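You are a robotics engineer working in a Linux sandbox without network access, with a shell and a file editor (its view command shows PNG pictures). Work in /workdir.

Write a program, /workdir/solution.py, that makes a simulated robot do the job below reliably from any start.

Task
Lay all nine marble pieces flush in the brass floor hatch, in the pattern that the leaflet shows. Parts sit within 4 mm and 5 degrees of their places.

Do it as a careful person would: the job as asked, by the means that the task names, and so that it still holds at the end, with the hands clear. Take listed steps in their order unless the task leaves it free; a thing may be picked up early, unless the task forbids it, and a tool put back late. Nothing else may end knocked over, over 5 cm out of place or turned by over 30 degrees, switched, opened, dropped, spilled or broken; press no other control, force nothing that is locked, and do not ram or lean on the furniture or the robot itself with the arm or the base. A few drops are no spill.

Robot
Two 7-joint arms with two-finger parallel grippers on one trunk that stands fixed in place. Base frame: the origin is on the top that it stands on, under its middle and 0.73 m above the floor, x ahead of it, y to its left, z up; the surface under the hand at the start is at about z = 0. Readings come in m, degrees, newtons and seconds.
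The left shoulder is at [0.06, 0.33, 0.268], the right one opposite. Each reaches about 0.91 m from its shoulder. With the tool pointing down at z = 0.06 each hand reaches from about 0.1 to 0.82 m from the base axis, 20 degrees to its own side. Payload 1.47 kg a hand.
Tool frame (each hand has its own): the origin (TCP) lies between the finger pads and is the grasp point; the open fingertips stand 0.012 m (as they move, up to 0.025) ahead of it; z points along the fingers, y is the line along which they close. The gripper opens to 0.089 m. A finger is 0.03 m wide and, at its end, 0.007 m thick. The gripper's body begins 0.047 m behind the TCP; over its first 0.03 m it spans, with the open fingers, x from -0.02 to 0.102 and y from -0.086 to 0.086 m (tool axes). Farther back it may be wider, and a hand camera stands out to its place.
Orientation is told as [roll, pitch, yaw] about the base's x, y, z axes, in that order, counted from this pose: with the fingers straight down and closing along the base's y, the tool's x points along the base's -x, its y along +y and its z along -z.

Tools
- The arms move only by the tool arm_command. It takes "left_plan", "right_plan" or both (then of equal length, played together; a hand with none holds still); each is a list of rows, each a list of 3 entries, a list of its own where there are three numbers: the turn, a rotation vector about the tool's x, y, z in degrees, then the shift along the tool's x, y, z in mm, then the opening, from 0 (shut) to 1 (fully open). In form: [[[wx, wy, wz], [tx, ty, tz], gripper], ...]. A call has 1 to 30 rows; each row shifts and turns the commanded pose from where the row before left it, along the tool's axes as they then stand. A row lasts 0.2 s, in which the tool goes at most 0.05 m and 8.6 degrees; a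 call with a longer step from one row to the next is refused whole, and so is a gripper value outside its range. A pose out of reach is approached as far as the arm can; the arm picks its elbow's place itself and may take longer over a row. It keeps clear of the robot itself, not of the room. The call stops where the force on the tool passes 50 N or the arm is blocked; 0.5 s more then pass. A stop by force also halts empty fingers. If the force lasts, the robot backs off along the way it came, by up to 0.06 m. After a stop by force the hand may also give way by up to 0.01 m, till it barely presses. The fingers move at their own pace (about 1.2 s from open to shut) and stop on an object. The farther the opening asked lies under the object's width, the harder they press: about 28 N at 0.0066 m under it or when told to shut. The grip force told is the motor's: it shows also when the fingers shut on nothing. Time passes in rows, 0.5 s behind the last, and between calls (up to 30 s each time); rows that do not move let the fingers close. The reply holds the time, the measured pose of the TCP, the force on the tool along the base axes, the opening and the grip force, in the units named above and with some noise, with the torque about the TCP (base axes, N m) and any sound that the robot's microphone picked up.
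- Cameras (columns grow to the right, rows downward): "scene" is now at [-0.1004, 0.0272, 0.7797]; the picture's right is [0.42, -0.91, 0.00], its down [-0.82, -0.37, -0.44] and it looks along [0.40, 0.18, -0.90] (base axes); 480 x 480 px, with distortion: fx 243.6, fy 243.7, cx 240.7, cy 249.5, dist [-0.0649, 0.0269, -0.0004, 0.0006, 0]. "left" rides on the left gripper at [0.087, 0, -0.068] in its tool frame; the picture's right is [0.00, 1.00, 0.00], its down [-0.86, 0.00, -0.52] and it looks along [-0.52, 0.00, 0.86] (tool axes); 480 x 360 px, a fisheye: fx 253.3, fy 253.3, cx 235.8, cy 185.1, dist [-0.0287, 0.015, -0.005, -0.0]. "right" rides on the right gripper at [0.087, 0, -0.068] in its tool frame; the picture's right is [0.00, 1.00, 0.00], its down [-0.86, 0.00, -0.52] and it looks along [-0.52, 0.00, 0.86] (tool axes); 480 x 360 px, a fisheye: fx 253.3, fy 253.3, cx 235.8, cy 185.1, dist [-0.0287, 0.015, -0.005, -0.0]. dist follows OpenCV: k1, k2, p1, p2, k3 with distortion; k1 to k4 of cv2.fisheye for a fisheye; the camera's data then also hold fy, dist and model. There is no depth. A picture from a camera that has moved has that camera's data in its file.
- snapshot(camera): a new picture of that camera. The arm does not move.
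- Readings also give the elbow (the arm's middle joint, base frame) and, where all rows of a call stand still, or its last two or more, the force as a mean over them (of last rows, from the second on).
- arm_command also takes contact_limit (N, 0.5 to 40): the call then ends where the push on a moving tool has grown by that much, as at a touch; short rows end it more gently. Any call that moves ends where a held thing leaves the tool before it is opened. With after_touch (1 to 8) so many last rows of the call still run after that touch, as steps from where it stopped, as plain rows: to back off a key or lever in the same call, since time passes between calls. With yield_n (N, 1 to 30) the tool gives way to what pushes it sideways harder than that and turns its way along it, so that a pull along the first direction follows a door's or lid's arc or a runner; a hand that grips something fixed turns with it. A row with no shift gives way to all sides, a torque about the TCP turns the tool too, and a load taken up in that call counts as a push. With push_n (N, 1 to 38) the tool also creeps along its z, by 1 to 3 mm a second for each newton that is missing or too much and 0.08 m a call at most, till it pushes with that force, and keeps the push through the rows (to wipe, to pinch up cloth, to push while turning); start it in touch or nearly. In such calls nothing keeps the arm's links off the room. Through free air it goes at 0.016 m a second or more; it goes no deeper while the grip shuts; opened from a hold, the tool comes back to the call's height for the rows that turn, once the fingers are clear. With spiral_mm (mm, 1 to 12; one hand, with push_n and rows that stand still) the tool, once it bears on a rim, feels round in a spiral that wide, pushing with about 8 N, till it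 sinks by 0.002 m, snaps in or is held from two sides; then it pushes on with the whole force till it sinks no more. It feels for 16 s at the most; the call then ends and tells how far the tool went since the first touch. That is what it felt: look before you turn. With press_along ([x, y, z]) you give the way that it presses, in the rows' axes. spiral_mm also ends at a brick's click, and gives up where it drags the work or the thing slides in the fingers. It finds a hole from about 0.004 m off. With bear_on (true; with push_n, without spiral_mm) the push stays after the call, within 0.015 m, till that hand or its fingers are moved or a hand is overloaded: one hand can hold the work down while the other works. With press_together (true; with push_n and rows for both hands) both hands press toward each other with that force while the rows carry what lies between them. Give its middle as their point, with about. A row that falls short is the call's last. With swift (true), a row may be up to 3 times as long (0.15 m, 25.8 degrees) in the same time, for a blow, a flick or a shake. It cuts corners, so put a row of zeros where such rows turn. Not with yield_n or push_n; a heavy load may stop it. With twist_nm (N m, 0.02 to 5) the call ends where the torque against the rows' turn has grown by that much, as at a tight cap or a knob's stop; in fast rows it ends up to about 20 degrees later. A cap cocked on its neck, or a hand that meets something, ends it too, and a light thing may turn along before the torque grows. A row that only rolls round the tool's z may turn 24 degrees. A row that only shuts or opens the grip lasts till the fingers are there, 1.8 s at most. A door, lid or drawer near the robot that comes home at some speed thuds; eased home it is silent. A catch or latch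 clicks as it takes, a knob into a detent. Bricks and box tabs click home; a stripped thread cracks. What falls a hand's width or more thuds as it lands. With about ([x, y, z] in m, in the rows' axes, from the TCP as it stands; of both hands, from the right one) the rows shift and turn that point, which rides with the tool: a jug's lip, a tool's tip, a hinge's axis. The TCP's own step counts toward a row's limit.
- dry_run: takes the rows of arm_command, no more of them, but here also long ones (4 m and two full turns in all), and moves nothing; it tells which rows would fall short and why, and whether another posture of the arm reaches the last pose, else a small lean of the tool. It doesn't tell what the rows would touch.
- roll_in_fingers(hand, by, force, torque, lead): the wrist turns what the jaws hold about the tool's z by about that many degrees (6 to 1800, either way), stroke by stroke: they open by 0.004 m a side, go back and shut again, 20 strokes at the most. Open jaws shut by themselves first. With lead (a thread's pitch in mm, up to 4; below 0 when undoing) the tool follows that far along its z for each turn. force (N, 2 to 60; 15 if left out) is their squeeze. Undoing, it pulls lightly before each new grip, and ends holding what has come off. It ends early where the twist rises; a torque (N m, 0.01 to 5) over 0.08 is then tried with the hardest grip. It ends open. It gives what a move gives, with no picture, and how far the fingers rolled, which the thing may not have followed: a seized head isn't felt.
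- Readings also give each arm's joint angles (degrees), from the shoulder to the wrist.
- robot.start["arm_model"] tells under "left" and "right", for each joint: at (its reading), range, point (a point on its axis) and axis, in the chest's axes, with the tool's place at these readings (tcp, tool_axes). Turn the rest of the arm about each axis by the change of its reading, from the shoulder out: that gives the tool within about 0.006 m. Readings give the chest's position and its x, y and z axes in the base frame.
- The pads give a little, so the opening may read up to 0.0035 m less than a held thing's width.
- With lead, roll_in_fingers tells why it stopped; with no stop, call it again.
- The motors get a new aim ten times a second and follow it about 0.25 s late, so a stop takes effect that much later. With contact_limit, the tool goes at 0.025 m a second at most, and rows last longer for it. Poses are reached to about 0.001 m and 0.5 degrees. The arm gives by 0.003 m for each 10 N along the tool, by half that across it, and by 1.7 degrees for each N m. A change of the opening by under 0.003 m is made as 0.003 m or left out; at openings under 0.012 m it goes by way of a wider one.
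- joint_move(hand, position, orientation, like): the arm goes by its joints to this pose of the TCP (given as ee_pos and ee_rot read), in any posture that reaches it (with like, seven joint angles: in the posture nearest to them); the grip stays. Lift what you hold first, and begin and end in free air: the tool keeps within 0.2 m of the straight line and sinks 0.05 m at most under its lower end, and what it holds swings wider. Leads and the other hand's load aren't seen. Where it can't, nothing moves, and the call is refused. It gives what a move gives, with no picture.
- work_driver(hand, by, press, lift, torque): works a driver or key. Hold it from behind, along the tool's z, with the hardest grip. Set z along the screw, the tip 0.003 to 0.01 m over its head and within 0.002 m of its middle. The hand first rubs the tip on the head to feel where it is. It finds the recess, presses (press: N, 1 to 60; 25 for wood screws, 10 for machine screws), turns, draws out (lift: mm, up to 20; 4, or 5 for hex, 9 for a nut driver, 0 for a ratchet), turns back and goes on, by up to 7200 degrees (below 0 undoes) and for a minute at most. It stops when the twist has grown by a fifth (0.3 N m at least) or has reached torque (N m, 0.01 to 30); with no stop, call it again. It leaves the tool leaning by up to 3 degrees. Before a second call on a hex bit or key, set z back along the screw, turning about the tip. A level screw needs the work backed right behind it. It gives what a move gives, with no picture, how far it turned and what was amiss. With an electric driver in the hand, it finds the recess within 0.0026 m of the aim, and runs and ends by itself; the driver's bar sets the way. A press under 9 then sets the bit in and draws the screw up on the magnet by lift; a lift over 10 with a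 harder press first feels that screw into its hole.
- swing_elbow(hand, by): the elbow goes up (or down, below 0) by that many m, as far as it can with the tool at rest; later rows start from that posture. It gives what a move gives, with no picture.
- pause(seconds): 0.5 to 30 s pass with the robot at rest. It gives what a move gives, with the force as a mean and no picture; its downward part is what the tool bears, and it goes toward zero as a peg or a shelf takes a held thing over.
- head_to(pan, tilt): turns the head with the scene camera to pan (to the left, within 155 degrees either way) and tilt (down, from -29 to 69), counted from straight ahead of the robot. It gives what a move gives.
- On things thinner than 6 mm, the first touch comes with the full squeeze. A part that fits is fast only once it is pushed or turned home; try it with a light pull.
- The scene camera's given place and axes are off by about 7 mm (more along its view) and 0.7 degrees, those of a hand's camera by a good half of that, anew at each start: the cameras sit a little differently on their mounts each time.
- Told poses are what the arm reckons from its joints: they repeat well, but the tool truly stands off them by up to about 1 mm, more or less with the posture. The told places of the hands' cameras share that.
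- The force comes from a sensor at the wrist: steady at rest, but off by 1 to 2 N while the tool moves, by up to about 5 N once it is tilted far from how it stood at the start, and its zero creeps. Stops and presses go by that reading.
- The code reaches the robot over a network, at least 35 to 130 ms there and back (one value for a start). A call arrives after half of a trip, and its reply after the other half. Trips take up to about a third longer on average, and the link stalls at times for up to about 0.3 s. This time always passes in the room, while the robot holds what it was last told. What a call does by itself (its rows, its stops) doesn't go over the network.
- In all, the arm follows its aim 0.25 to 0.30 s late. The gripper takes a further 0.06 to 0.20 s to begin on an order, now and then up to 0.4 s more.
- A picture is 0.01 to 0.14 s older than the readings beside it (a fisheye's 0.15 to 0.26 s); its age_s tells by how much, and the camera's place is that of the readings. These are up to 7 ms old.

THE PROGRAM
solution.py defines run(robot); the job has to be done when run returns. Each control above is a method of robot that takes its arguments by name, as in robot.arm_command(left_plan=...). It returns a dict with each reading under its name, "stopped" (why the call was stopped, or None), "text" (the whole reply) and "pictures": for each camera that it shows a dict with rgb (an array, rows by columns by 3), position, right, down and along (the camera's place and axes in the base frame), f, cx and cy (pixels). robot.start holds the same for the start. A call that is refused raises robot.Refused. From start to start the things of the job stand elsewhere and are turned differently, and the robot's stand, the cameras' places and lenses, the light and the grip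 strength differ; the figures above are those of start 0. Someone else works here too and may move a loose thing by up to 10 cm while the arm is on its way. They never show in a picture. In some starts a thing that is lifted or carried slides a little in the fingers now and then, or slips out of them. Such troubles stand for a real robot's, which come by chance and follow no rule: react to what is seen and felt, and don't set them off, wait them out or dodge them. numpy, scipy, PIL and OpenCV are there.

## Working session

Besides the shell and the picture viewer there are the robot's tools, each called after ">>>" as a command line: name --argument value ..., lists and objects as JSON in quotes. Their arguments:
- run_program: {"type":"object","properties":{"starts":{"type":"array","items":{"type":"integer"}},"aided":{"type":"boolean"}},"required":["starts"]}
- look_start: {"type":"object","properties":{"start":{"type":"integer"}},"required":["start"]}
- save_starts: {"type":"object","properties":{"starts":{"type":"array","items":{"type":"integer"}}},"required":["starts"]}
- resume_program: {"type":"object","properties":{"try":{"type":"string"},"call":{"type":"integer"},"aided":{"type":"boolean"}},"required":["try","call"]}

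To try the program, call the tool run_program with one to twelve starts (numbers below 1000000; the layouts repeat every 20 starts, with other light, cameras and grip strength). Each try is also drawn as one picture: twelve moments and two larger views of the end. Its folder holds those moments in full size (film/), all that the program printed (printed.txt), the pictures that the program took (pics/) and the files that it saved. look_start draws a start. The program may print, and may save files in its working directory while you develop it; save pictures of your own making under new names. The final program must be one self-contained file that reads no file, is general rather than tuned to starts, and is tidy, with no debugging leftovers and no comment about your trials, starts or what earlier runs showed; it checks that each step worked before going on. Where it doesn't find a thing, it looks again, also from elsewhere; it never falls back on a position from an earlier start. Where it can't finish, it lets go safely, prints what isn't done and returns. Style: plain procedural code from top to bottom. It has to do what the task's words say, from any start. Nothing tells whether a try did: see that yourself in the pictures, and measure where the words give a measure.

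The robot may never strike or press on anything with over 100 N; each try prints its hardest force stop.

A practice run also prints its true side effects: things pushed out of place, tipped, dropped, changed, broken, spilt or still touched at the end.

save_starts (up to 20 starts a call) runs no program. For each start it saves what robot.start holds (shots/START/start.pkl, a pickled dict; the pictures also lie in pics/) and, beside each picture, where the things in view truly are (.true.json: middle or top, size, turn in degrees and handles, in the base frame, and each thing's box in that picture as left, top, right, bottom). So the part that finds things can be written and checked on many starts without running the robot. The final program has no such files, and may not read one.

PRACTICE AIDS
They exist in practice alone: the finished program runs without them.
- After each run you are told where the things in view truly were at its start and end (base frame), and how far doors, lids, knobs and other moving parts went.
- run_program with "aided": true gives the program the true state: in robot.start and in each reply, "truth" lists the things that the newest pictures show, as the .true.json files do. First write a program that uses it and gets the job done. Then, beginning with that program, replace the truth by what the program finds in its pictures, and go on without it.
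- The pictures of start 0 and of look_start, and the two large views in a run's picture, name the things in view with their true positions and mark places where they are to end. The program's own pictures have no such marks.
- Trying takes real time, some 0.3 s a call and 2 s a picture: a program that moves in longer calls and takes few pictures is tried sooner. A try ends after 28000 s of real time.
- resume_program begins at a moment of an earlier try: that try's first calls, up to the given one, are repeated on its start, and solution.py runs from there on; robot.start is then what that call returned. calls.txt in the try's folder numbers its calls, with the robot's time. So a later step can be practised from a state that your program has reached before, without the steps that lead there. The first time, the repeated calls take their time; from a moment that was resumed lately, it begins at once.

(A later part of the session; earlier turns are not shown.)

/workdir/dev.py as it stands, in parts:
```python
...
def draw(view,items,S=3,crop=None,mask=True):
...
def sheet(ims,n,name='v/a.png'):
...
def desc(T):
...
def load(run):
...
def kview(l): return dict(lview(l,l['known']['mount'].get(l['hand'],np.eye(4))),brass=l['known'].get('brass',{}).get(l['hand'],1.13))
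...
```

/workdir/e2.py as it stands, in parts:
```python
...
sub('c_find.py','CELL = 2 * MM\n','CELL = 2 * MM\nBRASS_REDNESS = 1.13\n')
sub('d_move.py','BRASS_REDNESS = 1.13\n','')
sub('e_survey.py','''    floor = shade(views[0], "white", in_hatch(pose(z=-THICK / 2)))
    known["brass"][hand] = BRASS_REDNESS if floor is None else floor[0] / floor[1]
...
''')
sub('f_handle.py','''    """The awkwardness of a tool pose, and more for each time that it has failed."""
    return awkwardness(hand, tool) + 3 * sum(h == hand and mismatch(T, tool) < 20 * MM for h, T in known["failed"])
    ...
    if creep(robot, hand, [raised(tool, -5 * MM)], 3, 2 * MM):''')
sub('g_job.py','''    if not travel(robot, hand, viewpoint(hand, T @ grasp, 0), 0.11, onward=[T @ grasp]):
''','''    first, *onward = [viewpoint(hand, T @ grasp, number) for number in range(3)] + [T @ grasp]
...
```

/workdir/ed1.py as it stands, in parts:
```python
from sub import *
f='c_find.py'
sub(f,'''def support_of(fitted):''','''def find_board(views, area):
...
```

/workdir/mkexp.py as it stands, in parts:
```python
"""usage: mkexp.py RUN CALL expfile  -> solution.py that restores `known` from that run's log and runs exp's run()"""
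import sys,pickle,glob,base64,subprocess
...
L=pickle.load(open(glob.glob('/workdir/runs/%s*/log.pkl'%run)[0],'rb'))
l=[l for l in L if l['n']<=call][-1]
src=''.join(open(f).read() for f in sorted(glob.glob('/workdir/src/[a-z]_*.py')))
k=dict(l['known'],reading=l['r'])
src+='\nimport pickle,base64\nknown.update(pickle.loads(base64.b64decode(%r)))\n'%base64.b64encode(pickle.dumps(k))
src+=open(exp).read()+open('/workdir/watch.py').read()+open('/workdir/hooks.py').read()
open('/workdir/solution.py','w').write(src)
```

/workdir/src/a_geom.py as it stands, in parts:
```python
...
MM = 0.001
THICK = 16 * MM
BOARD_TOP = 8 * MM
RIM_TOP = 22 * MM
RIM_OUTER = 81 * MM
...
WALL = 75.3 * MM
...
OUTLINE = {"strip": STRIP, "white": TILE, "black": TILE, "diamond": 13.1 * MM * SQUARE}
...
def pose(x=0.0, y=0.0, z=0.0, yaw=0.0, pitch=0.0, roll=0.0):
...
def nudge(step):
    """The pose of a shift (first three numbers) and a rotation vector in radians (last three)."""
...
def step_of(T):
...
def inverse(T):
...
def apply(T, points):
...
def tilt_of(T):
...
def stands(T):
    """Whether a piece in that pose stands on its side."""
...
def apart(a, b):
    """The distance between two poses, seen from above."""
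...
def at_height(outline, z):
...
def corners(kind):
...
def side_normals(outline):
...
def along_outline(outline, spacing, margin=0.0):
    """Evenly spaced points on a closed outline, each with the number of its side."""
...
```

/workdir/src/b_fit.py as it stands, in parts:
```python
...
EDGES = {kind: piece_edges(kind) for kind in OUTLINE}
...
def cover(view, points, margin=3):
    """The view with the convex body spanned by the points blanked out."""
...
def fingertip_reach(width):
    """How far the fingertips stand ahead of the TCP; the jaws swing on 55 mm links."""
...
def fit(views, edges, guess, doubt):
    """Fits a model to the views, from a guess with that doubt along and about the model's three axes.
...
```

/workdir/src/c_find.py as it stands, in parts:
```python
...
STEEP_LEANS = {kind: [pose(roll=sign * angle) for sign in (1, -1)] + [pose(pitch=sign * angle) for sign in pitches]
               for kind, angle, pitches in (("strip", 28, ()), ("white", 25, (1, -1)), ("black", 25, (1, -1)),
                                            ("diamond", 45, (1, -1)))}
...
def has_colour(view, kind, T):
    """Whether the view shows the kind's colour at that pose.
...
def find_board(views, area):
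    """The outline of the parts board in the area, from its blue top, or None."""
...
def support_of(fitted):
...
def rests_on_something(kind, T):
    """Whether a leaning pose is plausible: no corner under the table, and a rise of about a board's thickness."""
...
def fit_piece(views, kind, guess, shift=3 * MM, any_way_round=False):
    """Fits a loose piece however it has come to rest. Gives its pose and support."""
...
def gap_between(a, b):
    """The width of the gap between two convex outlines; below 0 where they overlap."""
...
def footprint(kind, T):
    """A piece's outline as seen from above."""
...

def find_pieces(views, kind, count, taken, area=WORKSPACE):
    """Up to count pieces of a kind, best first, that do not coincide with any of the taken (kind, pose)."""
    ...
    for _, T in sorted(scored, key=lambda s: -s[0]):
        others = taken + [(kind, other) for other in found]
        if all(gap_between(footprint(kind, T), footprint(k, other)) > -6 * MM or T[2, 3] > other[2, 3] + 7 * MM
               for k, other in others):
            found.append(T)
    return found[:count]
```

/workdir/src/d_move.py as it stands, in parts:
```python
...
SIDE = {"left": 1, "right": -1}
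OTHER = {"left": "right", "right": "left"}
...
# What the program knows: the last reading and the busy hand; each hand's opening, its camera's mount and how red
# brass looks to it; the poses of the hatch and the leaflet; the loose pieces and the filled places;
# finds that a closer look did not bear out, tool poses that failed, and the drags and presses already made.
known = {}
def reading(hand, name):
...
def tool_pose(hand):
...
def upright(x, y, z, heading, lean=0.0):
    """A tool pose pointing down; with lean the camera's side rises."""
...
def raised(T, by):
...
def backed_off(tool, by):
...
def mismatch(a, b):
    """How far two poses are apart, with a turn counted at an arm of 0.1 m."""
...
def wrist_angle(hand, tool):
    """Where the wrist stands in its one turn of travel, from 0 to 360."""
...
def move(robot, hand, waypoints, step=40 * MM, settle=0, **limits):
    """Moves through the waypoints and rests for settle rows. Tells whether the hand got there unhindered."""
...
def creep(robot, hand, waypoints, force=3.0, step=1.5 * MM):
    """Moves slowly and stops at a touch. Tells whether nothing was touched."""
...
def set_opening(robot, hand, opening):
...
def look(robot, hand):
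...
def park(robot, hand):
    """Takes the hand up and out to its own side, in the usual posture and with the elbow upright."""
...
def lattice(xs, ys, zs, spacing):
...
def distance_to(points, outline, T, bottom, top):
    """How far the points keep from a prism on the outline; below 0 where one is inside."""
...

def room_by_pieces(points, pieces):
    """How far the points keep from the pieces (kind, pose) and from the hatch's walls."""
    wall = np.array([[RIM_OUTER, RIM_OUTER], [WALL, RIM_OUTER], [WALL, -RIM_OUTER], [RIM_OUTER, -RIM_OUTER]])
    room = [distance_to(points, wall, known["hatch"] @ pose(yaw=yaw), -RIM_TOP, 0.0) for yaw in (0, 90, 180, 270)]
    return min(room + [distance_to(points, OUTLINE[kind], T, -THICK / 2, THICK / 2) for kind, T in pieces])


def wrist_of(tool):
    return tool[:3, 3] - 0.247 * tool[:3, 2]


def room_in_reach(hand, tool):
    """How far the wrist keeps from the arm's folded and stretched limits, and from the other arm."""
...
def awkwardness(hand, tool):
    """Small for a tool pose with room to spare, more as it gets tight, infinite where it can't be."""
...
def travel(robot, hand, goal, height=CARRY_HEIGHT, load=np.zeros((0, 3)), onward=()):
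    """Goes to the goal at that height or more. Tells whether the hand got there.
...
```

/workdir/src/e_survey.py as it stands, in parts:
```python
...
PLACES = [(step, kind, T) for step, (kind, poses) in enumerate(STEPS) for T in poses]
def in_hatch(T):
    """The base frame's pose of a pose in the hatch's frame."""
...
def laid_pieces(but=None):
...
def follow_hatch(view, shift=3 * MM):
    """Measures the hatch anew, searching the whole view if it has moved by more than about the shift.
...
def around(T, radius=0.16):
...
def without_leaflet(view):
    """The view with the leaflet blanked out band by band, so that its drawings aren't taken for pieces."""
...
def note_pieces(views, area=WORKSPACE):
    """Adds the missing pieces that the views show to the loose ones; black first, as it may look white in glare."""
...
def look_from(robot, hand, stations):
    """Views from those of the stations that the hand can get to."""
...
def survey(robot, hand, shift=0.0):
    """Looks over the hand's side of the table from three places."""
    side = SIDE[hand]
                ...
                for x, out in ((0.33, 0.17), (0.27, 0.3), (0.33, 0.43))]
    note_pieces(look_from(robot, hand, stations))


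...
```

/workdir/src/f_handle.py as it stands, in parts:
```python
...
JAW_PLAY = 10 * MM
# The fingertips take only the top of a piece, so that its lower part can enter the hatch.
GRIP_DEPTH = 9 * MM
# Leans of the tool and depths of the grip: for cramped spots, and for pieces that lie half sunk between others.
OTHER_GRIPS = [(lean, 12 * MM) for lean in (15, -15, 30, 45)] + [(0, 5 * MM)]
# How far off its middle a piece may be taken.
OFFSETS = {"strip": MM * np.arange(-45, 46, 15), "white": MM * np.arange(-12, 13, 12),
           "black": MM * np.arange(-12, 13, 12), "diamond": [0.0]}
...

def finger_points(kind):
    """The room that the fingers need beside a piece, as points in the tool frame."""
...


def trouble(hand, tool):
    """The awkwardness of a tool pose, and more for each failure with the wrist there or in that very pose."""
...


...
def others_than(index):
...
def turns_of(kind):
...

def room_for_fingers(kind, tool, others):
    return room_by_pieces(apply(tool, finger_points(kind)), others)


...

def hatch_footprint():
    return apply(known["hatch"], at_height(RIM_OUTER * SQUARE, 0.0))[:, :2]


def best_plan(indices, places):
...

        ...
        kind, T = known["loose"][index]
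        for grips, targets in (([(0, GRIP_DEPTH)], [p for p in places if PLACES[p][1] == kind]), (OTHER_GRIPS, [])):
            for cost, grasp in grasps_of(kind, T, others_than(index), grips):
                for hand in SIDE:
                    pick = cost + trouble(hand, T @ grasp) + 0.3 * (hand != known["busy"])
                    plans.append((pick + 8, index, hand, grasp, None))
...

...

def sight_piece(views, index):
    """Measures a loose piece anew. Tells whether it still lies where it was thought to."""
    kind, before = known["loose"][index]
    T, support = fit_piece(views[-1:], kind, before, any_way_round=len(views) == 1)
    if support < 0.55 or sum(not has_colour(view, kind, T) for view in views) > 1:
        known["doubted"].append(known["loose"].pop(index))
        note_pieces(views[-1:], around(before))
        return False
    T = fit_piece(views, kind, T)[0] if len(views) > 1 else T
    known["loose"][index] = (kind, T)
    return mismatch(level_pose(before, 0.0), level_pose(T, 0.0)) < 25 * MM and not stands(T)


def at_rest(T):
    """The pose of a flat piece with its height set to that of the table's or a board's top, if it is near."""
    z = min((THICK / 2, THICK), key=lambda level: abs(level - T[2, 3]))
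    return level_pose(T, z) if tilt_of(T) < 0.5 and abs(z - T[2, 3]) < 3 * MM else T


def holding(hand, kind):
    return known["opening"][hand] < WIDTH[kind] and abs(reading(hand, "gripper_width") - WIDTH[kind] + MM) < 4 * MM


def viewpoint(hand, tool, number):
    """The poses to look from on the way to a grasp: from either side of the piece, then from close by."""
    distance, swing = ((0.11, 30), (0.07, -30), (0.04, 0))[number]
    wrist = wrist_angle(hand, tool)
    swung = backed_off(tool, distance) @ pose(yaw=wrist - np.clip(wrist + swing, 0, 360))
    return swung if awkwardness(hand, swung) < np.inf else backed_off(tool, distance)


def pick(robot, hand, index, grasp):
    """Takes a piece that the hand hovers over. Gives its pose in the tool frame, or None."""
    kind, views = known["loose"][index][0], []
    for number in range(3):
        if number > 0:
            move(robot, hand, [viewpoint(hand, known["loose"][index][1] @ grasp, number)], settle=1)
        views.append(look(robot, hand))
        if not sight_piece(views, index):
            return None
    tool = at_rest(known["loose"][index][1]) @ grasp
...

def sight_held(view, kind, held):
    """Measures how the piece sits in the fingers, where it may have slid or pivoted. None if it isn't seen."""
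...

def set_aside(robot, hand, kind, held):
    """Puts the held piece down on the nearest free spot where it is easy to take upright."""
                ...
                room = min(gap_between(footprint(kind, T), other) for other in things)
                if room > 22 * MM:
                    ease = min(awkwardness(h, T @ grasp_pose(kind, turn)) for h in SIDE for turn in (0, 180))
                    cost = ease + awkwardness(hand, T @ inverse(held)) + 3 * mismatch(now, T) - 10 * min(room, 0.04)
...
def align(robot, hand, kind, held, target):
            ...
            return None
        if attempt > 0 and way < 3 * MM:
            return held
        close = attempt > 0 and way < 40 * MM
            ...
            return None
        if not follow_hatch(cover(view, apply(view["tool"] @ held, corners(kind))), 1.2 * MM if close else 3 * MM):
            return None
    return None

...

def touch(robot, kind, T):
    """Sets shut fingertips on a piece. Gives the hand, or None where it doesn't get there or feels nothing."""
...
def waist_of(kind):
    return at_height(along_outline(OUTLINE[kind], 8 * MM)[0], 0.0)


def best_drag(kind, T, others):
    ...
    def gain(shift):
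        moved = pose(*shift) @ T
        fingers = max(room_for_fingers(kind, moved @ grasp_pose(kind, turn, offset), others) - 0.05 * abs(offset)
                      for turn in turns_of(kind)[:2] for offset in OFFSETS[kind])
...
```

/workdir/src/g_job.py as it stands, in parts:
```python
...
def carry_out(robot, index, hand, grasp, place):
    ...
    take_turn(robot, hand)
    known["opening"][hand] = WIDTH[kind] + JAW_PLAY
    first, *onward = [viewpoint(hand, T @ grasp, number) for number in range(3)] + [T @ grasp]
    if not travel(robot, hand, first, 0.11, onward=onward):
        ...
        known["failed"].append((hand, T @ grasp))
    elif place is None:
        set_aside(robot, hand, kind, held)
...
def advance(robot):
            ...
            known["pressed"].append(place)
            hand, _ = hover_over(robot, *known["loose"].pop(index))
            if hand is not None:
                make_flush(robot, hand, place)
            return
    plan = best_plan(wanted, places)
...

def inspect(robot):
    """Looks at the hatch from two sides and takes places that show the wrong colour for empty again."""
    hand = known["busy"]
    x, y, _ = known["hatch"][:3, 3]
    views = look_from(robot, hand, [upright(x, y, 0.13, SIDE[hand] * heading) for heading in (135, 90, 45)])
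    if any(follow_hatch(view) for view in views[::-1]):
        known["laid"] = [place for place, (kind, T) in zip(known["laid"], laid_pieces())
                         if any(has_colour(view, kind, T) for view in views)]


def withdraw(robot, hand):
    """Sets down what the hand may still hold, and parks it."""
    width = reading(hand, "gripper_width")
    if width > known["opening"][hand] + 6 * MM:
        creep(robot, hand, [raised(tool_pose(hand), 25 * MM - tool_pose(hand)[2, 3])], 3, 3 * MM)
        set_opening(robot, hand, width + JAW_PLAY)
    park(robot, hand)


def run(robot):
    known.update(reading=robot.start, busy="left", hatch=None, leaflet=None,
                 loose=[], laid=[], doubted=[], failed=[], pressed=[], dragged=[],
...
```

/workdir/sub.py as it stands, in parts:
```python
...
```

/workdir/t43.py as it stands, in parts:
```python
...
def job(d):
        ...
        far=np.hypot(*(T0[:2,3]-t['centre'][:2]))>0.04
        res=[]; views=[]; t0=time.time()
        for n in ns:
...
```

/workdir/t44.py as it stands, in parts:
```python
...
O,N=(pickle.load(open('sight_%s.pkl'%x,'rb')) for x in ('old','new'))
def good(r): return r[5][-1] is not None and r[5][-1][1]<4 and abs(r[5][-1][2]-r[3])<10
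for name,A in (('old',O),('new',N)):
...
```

```bash
cd /workdir && cat > ed2.py <<'E'
from sub import *
f='c_find.py'
sub(f,'''def find_pieces(views''','''def sinks_into(kind, T, others):
    """Whether a fitted pose overlaps one of the other pieces (kind, pose) without lying on top of it."""
    return any(gap_between(footprint(kind, T), footprint(k, other)) < -6 * MM and T[2, 3] < other[2, 3] + 6 * MM
               for k, other in others)


def find_pieces(views''')
sub(f,'''        others = taken + [(kind, other) for other in found]
        if all(gap_between(footprint(kind, T), footprint(k, other)) > -6 * MM or T[2, 3] > other[2, 3] + 7 * MM
               for k, other in others):
''','''        if not sinks_into(kind, T, taken + [(kind, other) for other in found]):
''')
f='d_move.py'
sub(f,'''# brass looks to it; the poses of the hatch and the leaflet; the loose pieces and the filled places;''',
'''# brass looks to it; the poses of the hatch and the leaflet; the boards; the loose pieces and the filled places;''')
between(f,'def room_by_pieces','def wrist_of','''def room_by_pieces(points, pieces):
    """How far the points keep from the pieces (kind, pose), from the hatch's walls and from the boards.

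    The boards count as a little lower than they are, since a fingertip may come down on one.
    """
    wall = np.array([[RIM_OUTER, RIM_OUTER], [WALL, RIM_OUTER], [WALL, -RIM_OUTER], [RIM_OUTER, -RIM_OUTER]])
    room = [distance_to(points, wall, known["hatch"] @ pose(yaw=yaw), -RIM_TOP, 0.0) for yaw in (0, 90, 180, 270)]
    room += [distance_to(points, board, np.eye(4), -1.0, BOARD_TOP - 2.5 * MM) for board in known["boards"].values()]
    return min(room + [distance_to(points, OUTLINE[kind], T, -THICK / 2, THICK / 2) for kind, T in pieces])


''')
f='e_survey.py'
sub(f,'''    """Looks over the hand's side of the table from three places."""''','''    """Looks over the hand's side of the table, and the board there, from three places."""''')
sub(f,'''    note_pieces(look_from(robot, hand, stations))
''','''    views = look_from(robot, hand, stations)
    board = find_board([without_leaflet(view) for view in views], around(in_hatch(pose(y=0.24 * side)), 0.21))
    if board is not None:
        known["boards"][hand] = board
    note_pieces(views)
''')
f='f_handle.py'
between(f,'def finger_points','def trouble','''def leans_steeply(T):
    return tilt_of(T) > 20


def gripped_as(T):
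    """The pose by which the tool is aimed at a piece.

    One that leans steeply is taken from straight above, and deeper. One that lies flat at about the height
    of the table's or a board's top is taken to lie on it.
    """
    if leans_steeply(T):
        return level_pose(T, T[2, 3] - 3 * MM)
    z = min((THICK / 2, BOARD_TOP + THICK / 2), key=lambda level: abs(level - T[2, 3]))
    return level_pose(T, z) if tilt_of(T) < 0.5 and abs(z - T[2, 3]) < 3 * MM else T


def opening_for(kind, T, grasp):
    """The opening with which the jaws pass down both sides of a piece."""
    return np.ptp(apply(inverse(gripped_as(T) @ grasp) @ T, corners(kind))[:, 1]) + JAW_PLAY


def finger_points(opening):
    """The room that the fingers need beside a piece, as points in the tool frame."""
    half, tip = opening / 2, fingertip_reach(opening - JAW_PLAY)
    pad = lattice((-15 * MM, 15 * MM), (half - 4 * MM, half + 8 * MM), (tip, tip - 42 * MM), 6 * MM)
    return np.vstack([pad, pad * [1, -1, 1]])


''')
between(f,'def room_for_fingers','def hatch_footprint','''def room_for_fingers(kind, T, grasp, others):
    return room_by_pieces(apply(gripped_as(T) @ grasp, finger_points(opening_for(kind, T, grasp))), others)


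def grasps_of(kind, T, others, grips):
    """The grasps on a piece that have room for the fingers, as (cost, grasp)."""
    grasps = []
    for turn, offset, (lean, depth) in itertools.product(turns_of(kind), OFFSETS[kind], grips):
        grasp = grasp_pose(kind, turn, offset, lean, depth)
        room = room_for_fingers(kind, T, grasp, others)
        if room > 0 and tilt_of(gripped_as(T) @ grasp) < 50:
            cost = 2 * max(0.0, 1 - room / (5 * MM)) + 80 * abs(offset) + abs(lean) / 30 + 3 * (depth < GRIP_DEPTH)
            skew = opening_for(kind, T, grasp) - JAW_PLAY - WIDTH[kind]
            grasps.append((cost + tilt_of(T) / 100 + 0.3 * skew / MM, grasp))
    return grasps


''')
sub(f,'''        for grips, targets in (([(0, GRIP_DEPTH)], [p for p in places if PLACES[p][1] == kind]), (OTHER_GRIPS, [])):
''','''        fitting = [place for place in places if PLACES[place][1] == kind and not leans_steeply(T)]
        for grips, targets in (([(0, GRIP_DEPTH)], fitting), (OTHER_GRIPS, [])):
''')
sub(f,'trouble(hand, T @ grasp) + 0.3','trouble(hand, gripped_as(T) @ grasp) + 0.3')
between(f,'def sight_piece','def sight_held','''def sight_piece(views, index):
    """Measures a loose piece anew. Tells whether it still lies where and how it was thought to."""
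    kind, before = known["loose"][index]
    T, support = fit_piece(views[-1:], kind, before, any_way_round=len(views) == 1)
    seen = support > 0.55 and sum(not has_colour(view, kind, T) for view in views) < 2
    if seen and len(views) > 1:
        T = fit_piece(views, kind, T)[0]
        seen = not sinks_into(kind, T, [piece for piece in laid_pieces() if piece[0] == kind])
    if not seen:
        known["doubted"].append(known["loose"].pop(index))
        note_pieces(views[-1:], around(before))
        return False
    known["loose"][index] = (kind, T)
    return mismatch(level_pose(before, 0.0), level_pose(T, 0.0)) < 25 * MM and not stands(T)


def holding(hand, kind):
    return known["opening"][hand] < WIDTH[kind] and -5 * MM < reading(hand, "gripper_width") - WIDTH[kind] < 5.5 * MM


def viewpoint(hand, tool, number):
    """The poses to look from on the way to a grasp: from either side of the piece, then from close by."""
    distance, swing = ((0.11, 30), (0.07, -30), (0.04, 0))[number]
    wrist = wrist_angle(hand, tool)
    swung = backed_off(tool, distance) @ pose(yaw=wrist - np.clip(wrist + swing, 0, 360))
    spot = swung if awkwardness(hand, swung) < np.inf else backed_off(tool, distance)
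    lowest = apply(spot, finger_points(known["opening"][hand]))[:, 2].min()
    return raised(spot, max(0.0, PILE_HEIGHT - lowest))


def pick(robot, hand, index, grasp):
    """Takes a piece that the hand hovers over. Gives its pose in the tool frame, or None."""
    (kind, T), views = known["loose"][index], []
    for number in range(3):
        if number > 0:
            move(robot, hand, [viewpoint(hand, gripped_as(T) @ grasp, number)], settle=1)
        views.append(look(robot, hand))
        if not sight_piece(views, index):
            return None
        T = known["loose"][index][1]
    tool, known["opening"][hand] = gripped_as(T) @ grasp, opening_for(kind, T, grasp)
    if room_for_fingers(kind, T, grasp, others_than(index)) < -2 * MM:
        return None
    creep(robot, hand, [backed_off(tool, 22 * MM), tool])
    if mismatch(tool_pose(hand), tool) < 4 * MM:
        set_opening(robot, hand, WIDTH[kind] - 12 * MM)
        if holding(hand, kind):
            slide = step_of(inverse(tool) @ tool_pose(hand)) * [1, 0, 1, 0, 1, 0]
            move(robot, hand, [backed_off(tool, 12 * MM)], step=6 * MM)
            if holding(hand, kind):
                del known["loose"][index]
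                return inverse(grasp @ nudge(slide))
        set_opening(robot, hand, opening_for(kind, T, grasp))
    move(robot, hand, [backed_off(tool_pose(hand), 45 * MM)], step=10 * MM)
    return None


''')
sub(f,'''GRIP_DEPTH = 9 * MM
''','''GRIP_DEPTH = 9 * MM
# The height of one piece on another on a board; the fingers go lower only slowly and by feel.
PILE_HEIGHT = 44 * MM
''')
sub(f,'''def set_aside(''','''def lies_firm(outline):
    """Whether a piece with that footprint is well on a board or well off both, so that it can't tip over an edge."""
    core = (outline + outline.mean(0)) / 2
    return all(gap_between(outline, board) > 18 * MM
               or (core @ side_normals(board).T - (board * side_normals(board)).sum(1)).max() < -14 * MM
               for board in known["boards"].values())


def set_aside(''')
sub(f,'''                if room > 22 * MM:
''','''                if room > 22 * MM and lies_firm(footprint(kind, T)):
''')
sub(f,'''        if attempt > 0 and way < 3 * MM:
''','''        if attempt > 0 and way < (2 + attempt) * MM:
''')
sub(f,'''        if not follow_hatch(cover(view, apply(view["tool"] @ held, corners(kind))), 1.2 * MM if close else 3 * MM):
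            return None
''','''        hatch_seen = follow_hatch(cover(view, apply(view["tool"] @ held, corners(kind))), (1.2 if close else 3) * MM)
        if not hatch_seen and not close:
            return None
''')
sub(f,'''    return at_height(along_outline(OUTLINE[kind], 8 * MM)[0], 0.0)
''','''    return at_height(along_outline(OUTLINE[kind], 8 * MM)[0], -5 * MM)
''')
sub(f,'''room_for_fingers(kind, moved @ grasp_pose(kind, turn, offset), others)''','''room_for_fingers(kind, moved, grasp_pose(kind, turn, offset), others)''')
f='g_job.py'
between(f,'    known["opening"][hand] = WIDTH[kind] + JAW_PLAY\n    first','    elif place is None','''    tool, known["opening"][hand] = gripped_as(T) @ grasp, opening_for(kind, T, grasp)
    first, *onward = [viewpoint(hand, tool, number) for number in range(3)] + [tool]
    if not travel(robot, hand, first, 0.11, onward=onward):
        known["failed"].append((hand, tool))
        park(robot, hand)
        return
    held = pick(robot, hand, index, grasp)
    if held is None:
        known["failed"].append((hand, tool))
''')
between(f,'def inspect','def withdraw','''def inspect(robot):
    """Looks at the hatch from three sides. A place counts as filled if its colour is right in all the views.

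    Where the views disagree, the place is felt with the fingertips.
    """
    hand = known["busy"]
    x, y, _ = known["hatch"][:3, 3]
    views = look_from(robot, hand, [upright(x, y, 0.13, SIDE[hand] * heading) for heading in (0, 90, 150)])
    follows = any(follow_hatch(view) for view in views[::-1])
    for place, (kind, T) in list(zip(known["laid"], laid_pieces())):
        votes = sum(has_colour(view, kind, T) for view in views)
        if votes < 3:
            known["laid"].remove(place)
            if votes > 0 or not follows:
                press_on(robot, kind, T, place)


''')
sub(f,'''            hand, _ = hover_over(robot, *known["loose"].pop(index))
            if hand is not None:
                make_flush(robot, hand, place)
''','''            press_on(robot, *known["loose"].pop(index), place)
''')
sub(f,'hatch=None, leaflet=None,','hatch=None, leaflet=None, boards={},')
sub('f_handle.py','''def touch(robot''','''def press_on(robot, kind, T, place):
    """Makes a piece flush that lies in or just over its place."""
    hand, _ = hover_over(robot, kind, T)
    if hand is not None:
        make_flush(robot, hand, place)


def touch(robot''')
E
PYTHONPATH=. python3 ed2.py && ./build.sh && python3 lint.py; ps aux | grep t43 | head -3; ls -la sight_*
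```

```text
1651 solution.py
unused ['run']
long []
agent    10717  0.0  0.0   4320  2644 ?        S    06:29   0:00 grep t43
-rw-r--r-- 1 agent agent 52634 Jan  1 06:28 sight_old.pkl
```

```bash
cd /workdir && tail -8 /tmp/bash_jobs.1000/103188abd565/stderr
```

```text
Traceback (most recent call last):
  File "/workdir/t44.py", line 2, in <module>
    O,N=(pickle.load(open('sight_%s.pkl'%x,'rb')) for x in ('old','new'))
    ^^^
  File "/workdir/t44.py", line 2, in <genexpr>
    O,N=(pickle.load(open('sight_%s.pkl'%x,'rb')) for x in ('old','new'))
                     ~~~~^^^^^^^^^^^^^^^^^^^^^^^
FileNotFoundError: [Errno 2] No such file or directory: 'sight_new.pkl'
```

```bash
cd /workdir && grep -n -B2 -A12 "t43" /tmp/bash_jobs.1000/103188abd565/stderr | grep -v "^--" | tail -40 | cut -c1-160
```

```text
27-    return list(map(*args))
28:  File "/workdir/t43.py", line 23, in job
29-    views.append(kview(L[n])); c=len(K['loose']); ok=dev.sight_piece(views,i)
30-                                                     ~~~~~~~~~~~~~~~^^^^^^^^^
31-  File "/workdir/src/f_handle.py", line 92, in sight_piece
32-    T, support = fit_piece(views[-1:], kind, before, any_way_round=len(views) == 1)
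33-                 ~~~~~~~~~^^^^^^^^^^^^^^^^^^^^^^^^^^^^^^^^^^^^^^^^^^^^^^^^^^^^^^^^^
34-  File "/workdir/src/c_find.py", line 195, in fit_piece
35-    lying = fit_lying(views, kind, level_pose(guess, guess[2, 3]) if stands(guess) else guess, shift, any_way_round)
36-  File "/workdir/src/c_find.py", line 174, in fit_lying
37-    fits = [(0.0, flat)] + [(0.04, leaning)] * rests_on_something(kind, leaning[0])
38-                           ~~~~~~~~~~~~~~~~~~^~~~~~~~~~~~~~~~~~~~~~~~~~~~~~~~~~~~~~
39-TypeError: can't multiply sequence by non-int of type 'numpy.bool'
40-"""
43-
44-Traceback (most recent call last):
45:  File "/workdir/t43.py", line 29, in <module>
46-    with Pool(2) as p: A=sum(p.map(job,ds),[])
47-                             ~~~~~^^^^^^^^
49-    return self._map_async(func, iterable, mapstar, chunksize).get()
50-           ~~~~~~~~~~~~~~~~~~~~~~~~~~~~~~~~~~~~~~~~~~~~~~~~~~~~~~~^^
52-    raise self._value
53-TypeError: can't multiply sequence by non-int of type 'numpy.bool'
54-
55-real	0m4.520s
56-user	0m6.700s
57-sys	0m0.392s
```

```bash
cd /workdir && cat > ed3.py <<'E'
from sub import *
f='c_find.py'
between(f,'    fits = [(0.0, flat)]','def fit_standing','''    leans = [(leaning, 0.04)]
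    if max(support_of(flat), support_of(leaning)) < 0.8:
        # A steep lean is looked for on the same line of sight, at the height that it would give the piece.
        sight = level[:3, 3] - views[-1]["pose"][:3, 3]
        for lean in STEEP_LEANS[kind]:
            rise = -apply(lean, corners(kind))[:, 2].min() - level[2, 3]
            leans.append((fit(views, EDGES[kind], pose(*(sight * rise / sight[2])) @ level @ lean, doubt), 0.08))
    plausible = [(flat, 0.0)] + [(fitted, margin) for fitted, margin in leans if rests_on_something(kind, fitted[0])]
    return max(plausible, key=lambda entry: support_of(entry[0]) - entry[1])[0]


''')
E
PYTHONPATH=. python3 ed3.py
python3 - <<'E'
s=open('/workdir/t43.py').read()
s=s.replace("        res=[]; views=[]","        if min(t['tilt'],180-t['tilt'])<3 and not far and ns[0]%3: continue\n        res=[]; views=[]")
open('/workdir/t43.py','w').write(s)
s=open('/workdir/t44.py').read()
s=s.replace("def good","keys={r[:2] for r in N}; O=[r for r in O if r[:2] in keys]\ndef good",1)
open('/workdir/t44.py','w').write(s)
E
time python3 t43.py 027,019_start56,022_start76,024,023,026 new 2>&1 | tail -3; python3 t44.py 25
```

```text
old 0 3 104 good 93 all ok 97 3v 98 93 t 2.4
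old 3 20 25 good 22 all ok 22 3v 22 22 t 1.8
old 20 70 84 good 51 all ok 58 3v 60 51 t 2.1
old 70 91 17 good 6 all ok 5 3v 7 2 t 1.3
old phantoms/moved 11 passed 1
new 0 3 104 good 88 all ok 89 3v 90 88 t 2.5
new 3 20 25 good 22 all ok 22 3v 22 22 t 2.2
new 20 70 84 good 63 all ok 67 3v 60 57 t 2.4
new 70 91 17 good 5 all ok 6 3v 7 2 t 2.4
new phantoms/moved 11 passed 3
022_start76 422 diamond 90 [(False, (2.8), 90), (False, (1.4), 90)] [(False, (2.1), 90), (True, (4.6), 50)]
024_start44 196 strip 62 [None] [(False, (10.1), 47)]
024_start44 559 strip 36 [(True, (2.8), 16), (True, (9.2), 0), (True, (11.4), 0)] [(True, (2.1), 28), (True, (10.9), 0), (True, (11.5), 0)]
024_start44 614 strip 36 [None] [(True, (6.5), 34)]
024_start44 690 strip 0 [(True, (1.0), 0), (True, (1.2), 0), (True, (1.3), 0)] [(True, (1.0), 0), None]
024_start44 1023 strip 0 [(True, (35.4), 0), (True, (33.6), 11), (True, (14.5), 0)] [(True, (35.4), 0), None]
024_start44 1612 diamond 34 [(True, (5.9), 0), None] [(True, (5.9), 0), None]
024_start44 1743 diamond 43 [(False, (25.8), 0)] [(False, (25.8), 0)]
024_start44 1746 diamond 43 [None] [(False, (30.0), 70)]
024_start58 101 strip 37 [(True, (17.7), 0), (True, (7.6), 21), (True, (7.7), 22)] [(True, (17.7), 0), (True, (7.6), 21), (True, (13.1), 36)]
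024_start61 314 strip 28 [(False, (9.7), 19)] [(False, (9.7), 19)]
024_start61 317 strip 28 [(False, (5.0), 90)] [(False, (7.1), 26)]
024_start61 355 strip 25 [(False, (12.7), 28)] [(False, (12.7), 28)]
024_start61 414 strip 0 [(True, (28.9), 0), (True, (29.7), 0), (True, (31.1), 0)] [(True, (28.9), 0), None]
024_start61 723 strip 0 [(True, (3.9), 0), (True, (1.7), 0), (True, (1.6), 0)] [(True, (3.9), 0), None]
024_start61 1044 strip 0 [(True, (4.4), 0), (True, (1.4), 0), (True, (1.1), 0)] [(True, (4.4), 0), None]
024_start61 1167 strip 0 [(True, (17.6), 0), (True, (13.5), 0), (True, (2.2), 0)] [(True, (17.6), 0), None]
024_start67 159 strip 0 [(True, (1.6), 0), (True, (1.0), 0), (True, (2.0), 0)] [(True, (1.6), 0), None]
024_start67 702 strip 0 [(True, (24.1), 0), (True, (22.3), 0), (True, (1.7), 0)] [(True, (24.1), 0), None]
027_start113 228 strip 32 [None] [(True, (6.8), 12)]
027_start113 231 strip 32 [(True, (33.4), 0), None] [(True, (22.7), 28), (True, (8.1), 32)]
027_start113 242 strip 32 [None] [(True, (6.2), 28)]
027_start113 245 strip 32 [(False, (35.8), 13)] [(False, (35.8), 13)]
027_start113 248 strip 32 [None] [None]
027_start113 259 strip 32 [(True, (24.7), 13), (True, (32.5), 21), None] [(True, (24.7), 13), (True, (30.3), 30), None]
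30
real	5m7.792s
user	9m34.093s
sys	0m1.368s
```

```bash
cd /workdir && python3 - <<'E'
s=open('mkexp.py').read()
s=s.replace("k=dict(l['known'],reading=l['r'])","""k=dict(l['known'],reading=l['r'])
if 'boards' not in k:
    import dev
    M=dev.load(run); dev.known.update(k); k['boards']={}
    for h,side in dev.SIDE.items():
        g=[m for m in M.values() if m['tag']=='look_from' and m['hand']==h][:3]
        k['boards'][h]=dev.find_board([dev.without_leaflet(dev.kview(m)) for m in g],dev.around(dev.in_hatch(dev.pose(y=0.24*side)),0.21))
    print(k['boards'])""")
s=s.replace("l=[l for l in L if l['n']<=call][-1]","l=[l for l in L if l['n']>call][0]")
open('mkexp.py','w').write(s)
E
cat > e8.py <<'E'


def run(robot):
    known["reading"] = robot.start
    for _ in range(14):
        advance(robot)
        if not empty_places():
            inspect(robot)
        if not empty_places():
            break
    for hand in (known["busy"], OTHER[known["busy"]]):
        withdraw(robot, hand)
E
python3 mkexp.py 027_start114 206 e8.py; python3 - <<'E'
from dev import *
for run,ns in (('024_start44',(690,1023)),('024_start61',(414,723,1044,1167)),('024_start67',(159,702))):
    L=load(run)
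    for n in ns:
        known.clear(); known.update(L[n]['known'])
        print(run,n,[ (desc(T)[:32], round(min([apart(T,P) for k,P in laid_pieces() if k=='strip'],default=9)*1000)) for k,T in known['loose'] if k=='strip'])
E
```

```text
{'left': array([[0.20651814, 0.47364572],
       [0.20651814, 0.28564569],
       [0.42451814, 0.28564569],
       [0.42451814, 0.47364572]]), 'right': array([[ 0.21807843,  0.06810696],
       [ 0.19346293, -0.13155187],
       [ 0.39455206, -0.1563437 ],
       [ 0.41916756,  0.04331512]])}
024_start44 690 [('[404.51 518.31 16.76] yaw 20.48 ', 305), ('[412.84 544.68 15.41] yaw 17.63 ', 333), ('[362.89 216.22 20.43] yaw 89.91 ', 1)]
024_start44 1023 [('[404.79 516.36 18.51] yaw 20.62 ', 305), ('[240.38 245.79 22.29] yaw 89.38 ', 31)]
024_start61 414 [('[237.60 135.88 21.00] yaw -94.00', 30)]
024_start61 723 [('[308.27 227.17 21.24] yaw 177.22', 3)]
024_start61 1044 [('[308.00 227.49 22.23] yaw 177.24', 4)]
024_start61 1167 [('[326.15 228.35 26.16] yaw 176.65', 20)]
024_start67 159 [('[227.49 367.31 14.79] yaw -90.71', 204), ('[397.71 364.85 11.72] yaw -90.31', 258), ('[238.83 165.21 23.28] yaw -90.19', 3)]
024_start67 702 [('[228.94 365.93 16.87] yaw -90.39', 201), ('[360.16 145.48 22.15] yaw 89.91 ', 19)]
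```

>>> resume_program --try "027_start114" --call 206 --aided true

```text
start 114: the program ran to its end; ended at 822 s after 302 calls; force stops 0; side effects: none; picture: runs/028_start114/film.png
truly, at the start (base frame, m): floor hatch middle [0.343, 0.173, 0.011], turned -92.0 degrees; amber border strip middle [0.231, 0.38, 0.016], turned -90.0 degrees; white marble tile middle [0.247, -0.001, 0.016], turned 106.0 degrees; amber border strip middle [0.286, 0.408, 0.016], turned -91.0 degrees; black marble tile middle [0.395, -0.135, 0.016], turned 86.0 degrees; amber border strip middle [0.343, 0.38, 0.016], turned -90.0 degrees; white marble tile middle [0.418, -0.024, 0.014], turned 88.0 degrees; amber border strip middle [0.399, 0.38, 0.016], turned -90.0 degrees; black marble tile middle [0.178, -0.228, 0.008], turned -2.0 degrees; amber diamond middle [0.305, -0.044, 0.016], turned -97.0 degrees; blue parts board middle [0.305, -0.044, 0.004], turned -97.0 degrees; leaflet middle [0.59, 0.199, 0.133], turned -83.0 degrees; blue parts board middle [0.315, 0.38, 0.004], turned -90.0 degrees
truly, at the end (base frame, m): floor hatch middle [0.343, 0.173, 0.011], turned -92.0 degrees; amber border strip middle [0.341, 0.11, 0.014], turned -2.0 degrees; white marble tile middle [0.368, 0.146, 0.014], turned -92.0 degrees; amber border strip middle [0.28, 0.176, 0.014], turned -92.0 degrees; black marble tile middle [0.316, 0.148, 0.014], turned 178.0 degrees; amber border strip middle [0.406, 0.171, 0.014], turned 88.0 degrees; white marble tile middle [0.318, 0.2, 0.014], turned 88.0 degrees; amber border strip middle [0.346, 0.236, 0.014], turned 178.0 degrees; black marble tile middle [0.37, 0.198, 0.014], turned -2.0 degrees; amber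 diamond middle [0.343, 0.172, 0.014], turned -46.0 degrees; yellow napkin middle [0.287, 0.792, 0.023], its own corners [[0.274, 0.802, 0.007], [0.323, 0.727, 0.005], [0.292, 0.756, 0.046], [0.3, 0.844, 0.005]], 15% lying open; blue parts board middle [0.315, 0.38, 0.004], turned -90.0 degrees; white linen tub middle [0.3, 0.795, 0.015], turned -90.0 degrees
```

```bash
cd /workdir && ls runs | tail -3 && W=170 ./q 028 114 0 50 | grep -v '^      w' | head -50
```

```text
027_start160
027_start168
028_start114
#0 best_plan ((5), (3)) -> (5, left, [0.0 0.0 23.9|y0.0], 3) 
   #3 TRUTH [('hatch', (0.343, 0.173, 0.011), -92.0, 0), ('strip', (0.36, 0.059, 0.012), -7.0, 29), ('white', (0.247, -0.001, 0.016), 106.0, 0), ('strip', (0.28, 0.176, 0
#3 sight_piece ((view3), 5) -> True ([355.2 54.7 23.1|y-7.2 r12.3 p2.0], 0.8)
#5 sight_piece ((view3, view5), 5) -> True ([360.6 57.6 10.8|y-7.7 r-27.2 p-0.2], 0.8109)
#7 sight_piece ((view3, view5, view7), 5) -> True ([360.4 57.6 10.9|y-7.7 r-27.2 p-0.5], 0.8117)
   #8 arm_command left [0.3611, 0.058, 0.0382] w 0.0387 F [0.2, 0.0, 0.8] TOUCH
#8 creep (left, ([360.4 57.6 53.9|y-7.7], [360.4 57.6 31.9|y-7.7])) -> False [23.6 -113.0 16.2|y-5.6 r0.1 p0.1] w0.0387[0.2, 0.0, 0.8]
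#9 pick (left, 5, [0.0 0.0 23.9|y0.0]) -> None 
#9 advance () -> None ====================
#9 best_plan ((5), (3)) -> (5, right, [0.0 0.0 23.9|y0.0], None) 
#13 raise_elbow (left) -> None [-38.9, -37.3, -13.4, 136.7, -8.2, 80.0, -138.6]
#15 raise_elbow (right) -> None [1.9, -47.3, 8.0, 142.8, 6.1, 84.4, -83.6]
#18 sight_piece ((view18), 5) -> True ([360.0 60.0 11.5|y-7.3], 0.5829)
#20 sight_piece ((view18, view20), 5) -> True ([361.1 59.5 12.9|y-7.1 r-28.2 p-0.1], 0.8361)
#22 sight_piece ((view18, view20, view22), 5) -> True ([361.1 59.4 12.6|y-7.2 r-28.6 p0.1], 0.7792)
   #23 arm_command right [0.3621, 0.0603, 0.0384] w 0.0392 F [-0.4, -0.1, 0.8] TOUCH
#23 creep (right, ([361.1 59.4 55.6|y-7.2], [361.1 59.4 33.6|y-7.2])) -> False [24.5 -110.6 16.4|y-4.7 r0.3 p-0.1] w0.0392[-0.4, -0.1, 0.8]
#24 pick (right, 5, [0.0 0.0 23.9|y0.0]) -> None 
#24 advance () -> None ====================
#24 best_plan ((5), (3)) -> (5, right, [-6.5 0.0 24.0|y180.0 r0.0 p15.0], None) 
#27 sight_piece ((view27), 5) -> True ([360.3 60.0 12.2|y-7.0 r-28.0 p0.1], 0.9228)
#29 sight_piece ((view27, view29), 5) -> True ([360.2 60.2 12.9|y-7.0 r-28.2 p-0.1], 0.8561)
#31 sight_piece ((view27, view29, view31), 5) -> True ([360.1 60.3 12.6|y-7.0 r-28.0 p-0.3], 0.8551)
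   #32 arm_command right [0.3528, 0.0624, 0.0385] w 0.0392 F [-0.2, -0.2, 0.6] TOUCH
#32 creep (right, ([348.0 61.8 54.8|y173.0 r0.0 p15.0], [353.7 61.1 33.6|y173.0 r0.0 p15.0])) -> False [15.1 -108.9 16.5|y175.3 r0.0 p15.1] w0.0392[-0.2, -0.2, 0.6]
#33 pick (right, 5, [-6.5 0.0 24.0|y180.0 r0.0 p15.0]) -> None 
#33 advance () -> None ====================
#33 best_plan ((5), (3)) -> (5, right, [6.5 0.0 24.0|y0.0 r0.0 p15.0], None) 
#36 sight_piece ((view36), 5) -> True ([360.4 59.2 14.3|y-7.1], 0.5878)
#38 sight_piece ((view36, view38), 5) -> True ([361.3 59.5 12.9|y-7.1 r-27.8 p-0.1], 0.8467)
#40 sight_piece ((view36, view38, view40), 5) -> True ([361.1 59.6 12.7|y-7.1 r-27.9 p0.2], 0.8408)
   #41 arm_command right [0.3684, 0.0587, 0.0388] w 0.0392 F [-0.4, -0.9, 0.7] TOUCH
#41 creep (right, ([373.1 58.1 54.9|y-7.1 r-0.0 p15.0], [367.5 58.8 33.6|y-7.1 r-0.0 p15.0])) -> False [30.8 -112.0 16.8|y-4.8 r-0.3 p15.3] w0.0392[-0.4, -0.9, 0.7]
#42 pick (right, 5, [6.5 0.0 24.0|y0.0 r0.0 p15.0]) -> None 
#42 advance () -> None ====================
#42 best_plan ((5), (3)) -> (5, left, [-6.5 0.0 24.0|y180.0 r0.0 p15.0], None) 
#46 raise_elbow (right) -> None [-45.0, -36.7, -9.1, 136.9, -5.5, 79.5, -141.4]
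#48 raise_elbow (left) -> None [6.2, -47.2, 5.1, 143.0, 3.7, 84.1, -80.6]
```

View /workdir/runs/028_start114/film.png

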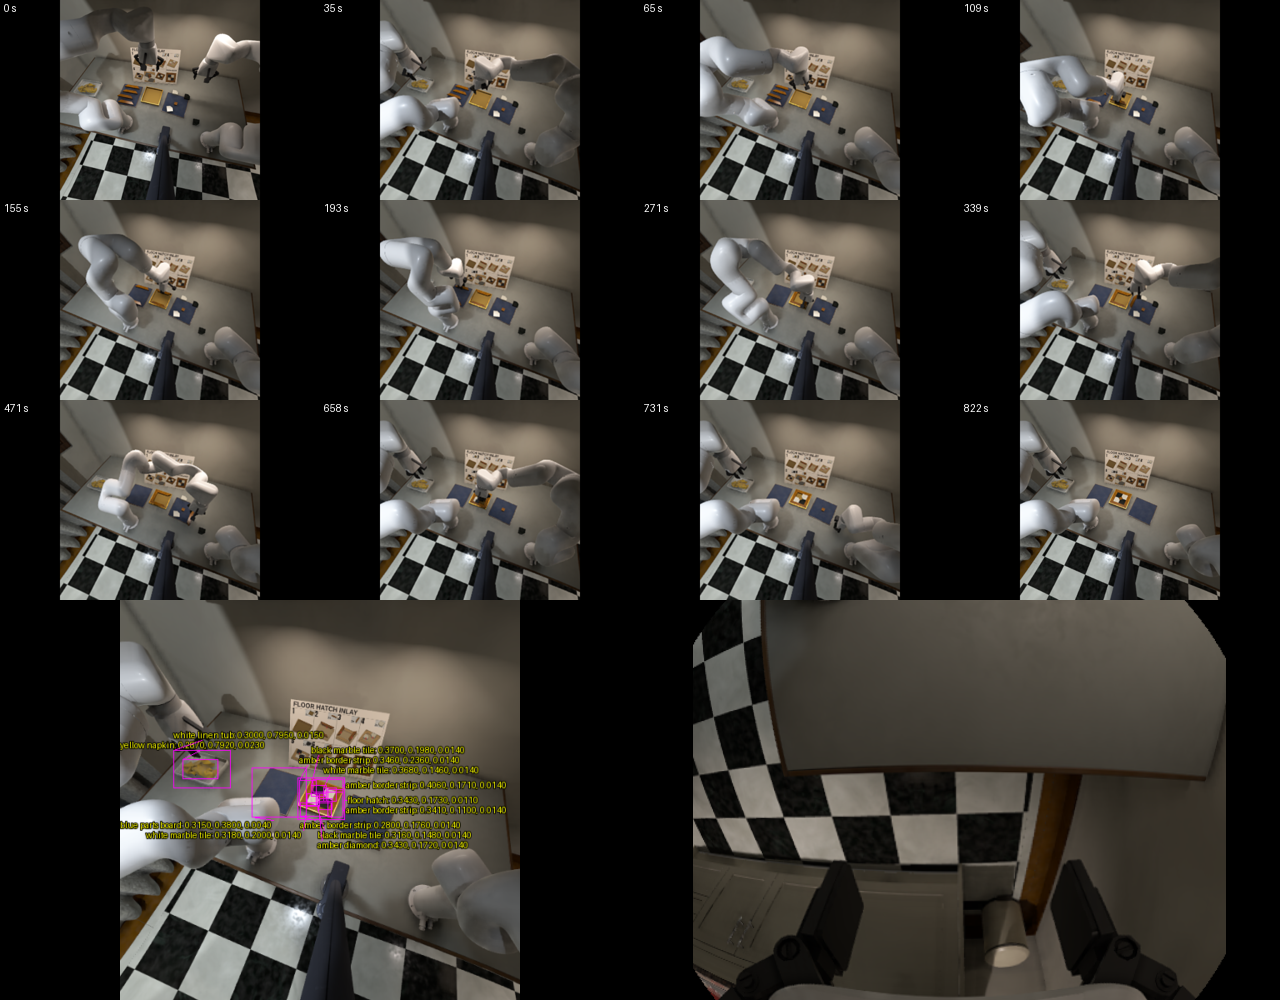

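```bash
cd /workdir && W=150 ./q 028 114 48 125 | grep -v '^      w' | grep -E "TRUTH|creep|pick|best_plan|set_aside|drag" | head -30; python3 - <<'E'
from dev import *
L=load('028_start114')
ims=[]
for n in (5,7,20,22):
    l=L[n]; v=kview(l); T=pose(0.361,0.0595,0.0126,-7.2,0,-28.6)
    ims.append(draw(v,[(EDGES['strip'],T)],S=2,mask=False))
sheet(ims,2)
E
```

```text
#56 creep (left, ([348.3 59.9 53.1|y172.3 r0.0 p15.0], [354.0 59.1 31.8|y172.3 r0.0 p15.0])) -> False [15.6 -113.0 13.9|y174.8 r0.1 p15.3] w0.0384[0.8
#57 pick (left, 5, [-6.5 0.0 24.0|y180.0 r0.0 p15.0]) -> None 
#57 best_plan ((5), (3)) -> (5, left, [0.0 0.0 23.9|y0.0], None) 
#65 creep (left, ([360.2 57.5 54.4|y-7.7], [360.2 57.5 32.4|y-7.7])) -> True [22.4 -113.8 9.9|y-5.4 r-0.4 p-0.1] w0.0387[0.2, -0.1, 0.3]
#67 pick (left, 5, [0.0 0.0 23.9|y0.0]) -> [-0.4 0.0 24.2|y0.0 r0.0 p0.1] 
#70 creep (left, ([254.8 -113.6 46.2|y-7.6 r-0.1 p-0.2]), 2.5, 0.004) -> True [-74.7 -288.2 24.9|y-5.2 r-0.2 p-0.2] w0.0285[0.2, -0.3, -1.1]
#71 creep (left, ([254.8 -113.6 30.2|y-7.6 r-0.1 p-0.2]), 2.5) -> False [-73.5 -288.1 18.3|y-5.3 r-0.1 p-0.1] w0.0285[0.4, 0.3, 0.3]
#74 set_aside (left, strip, [-0.4 0.0 24.2|y0.0 r0.0 p0.1]) -> None ((strip, [257.1 -113.0 16.1|y-7.7 r-0.1 p-0.0]))
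#74 best_plan ((5), (3)) -> (5, left, [0.0 0.0 23.9|y0.0], 3) 
   #77 TRUTH [('strip', (0.256, -0.117, 0.016), -7.0, 0)]
#82 creep (left, ([255.8 -117.6 61.9|y-7.6], [255.8 -117.6 39.9|y-7.6])) -> False [-71.2 -291.6 53.4|y-8.3 r-0.2 p-0.1] w0.0328[0.1, 0.0, 0.2]
#83 pick (left, 5, [0.0 0.0 23.9|y0.0]) -> None 
#83 best_plan ((5), (3)) -> (5, right, [0.0 0.0 23.9|y0.0], 3) 
#97 creep (right, ([257.2 -115.8 61.9|y-6.9], [257.2 -115.8 39.9|y-6.9])) -> True [-72.7 -290.5 17.8|y-4.4 r0.1 p-0.2] w0.0344[-0.3, -0.3, -0.3]
#99 pick (right, 5, [0.0 0.0 23.9|y0.0]) -> [-0.0 0.0 23.7|y0.0 r0.0 p0.1] 
   #102 TRUTH [('strip', (0.341, 0.12, 0.05), -3.0, 0)]
   #104 TRUTH [('strip', (0.341, 0.11, 0.033), -2.0, 0)]
#106 creep (right, ([340.9 111.8 48.5|y-2.0 r0.1 p-0.3])) -> True [-0.3 -62.7 26.6|y-0.3 r0.4 p-0.3] w0.0243[-0.2, -0.5, -1.7]
#112 creep (right, ([341.0 113.6 64.2|y-1.7], [341.0 113.6 54.2|y-1.7]), 4, 0.005) -> True [0.4 -60.6 31.9|y0.2 r-0.3 p0.0] w0.0000[0.2, -0.5, 0.1]
#113 creep (right, ([341.0 113.6 42.7|y-1.7]), 10) -> True [0.8 -59.9 24.3|y0.1 r0.2 p0.1] w0.0000[-1.8, -3.2, 7.7]
#117 creep (right, ([341.9 141.6 39.2|y-1.9]), 4, 0.003) -> True [0.9 -33.0 17.7|y-0.3 r0.2 p0.2] w0.0000[-0.1, -0.2, -0.2]
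#118 creep (right, ([341.6 129.6 39.2|y-1.9]), 6) -> True [-0.5 -43.8 17.6|y0.1 r-0.2 p0.0] w0.0000[0.1, 0.5, 0.7]
#119 best_plan ((2, 3), (4, 5)) -> (2, right, [0.0 0.0 21.9|y90.0], 4) 
   #122 TRUTH [('strip', (0.341, 0.11, 0.014), -2.0, 0)]
```

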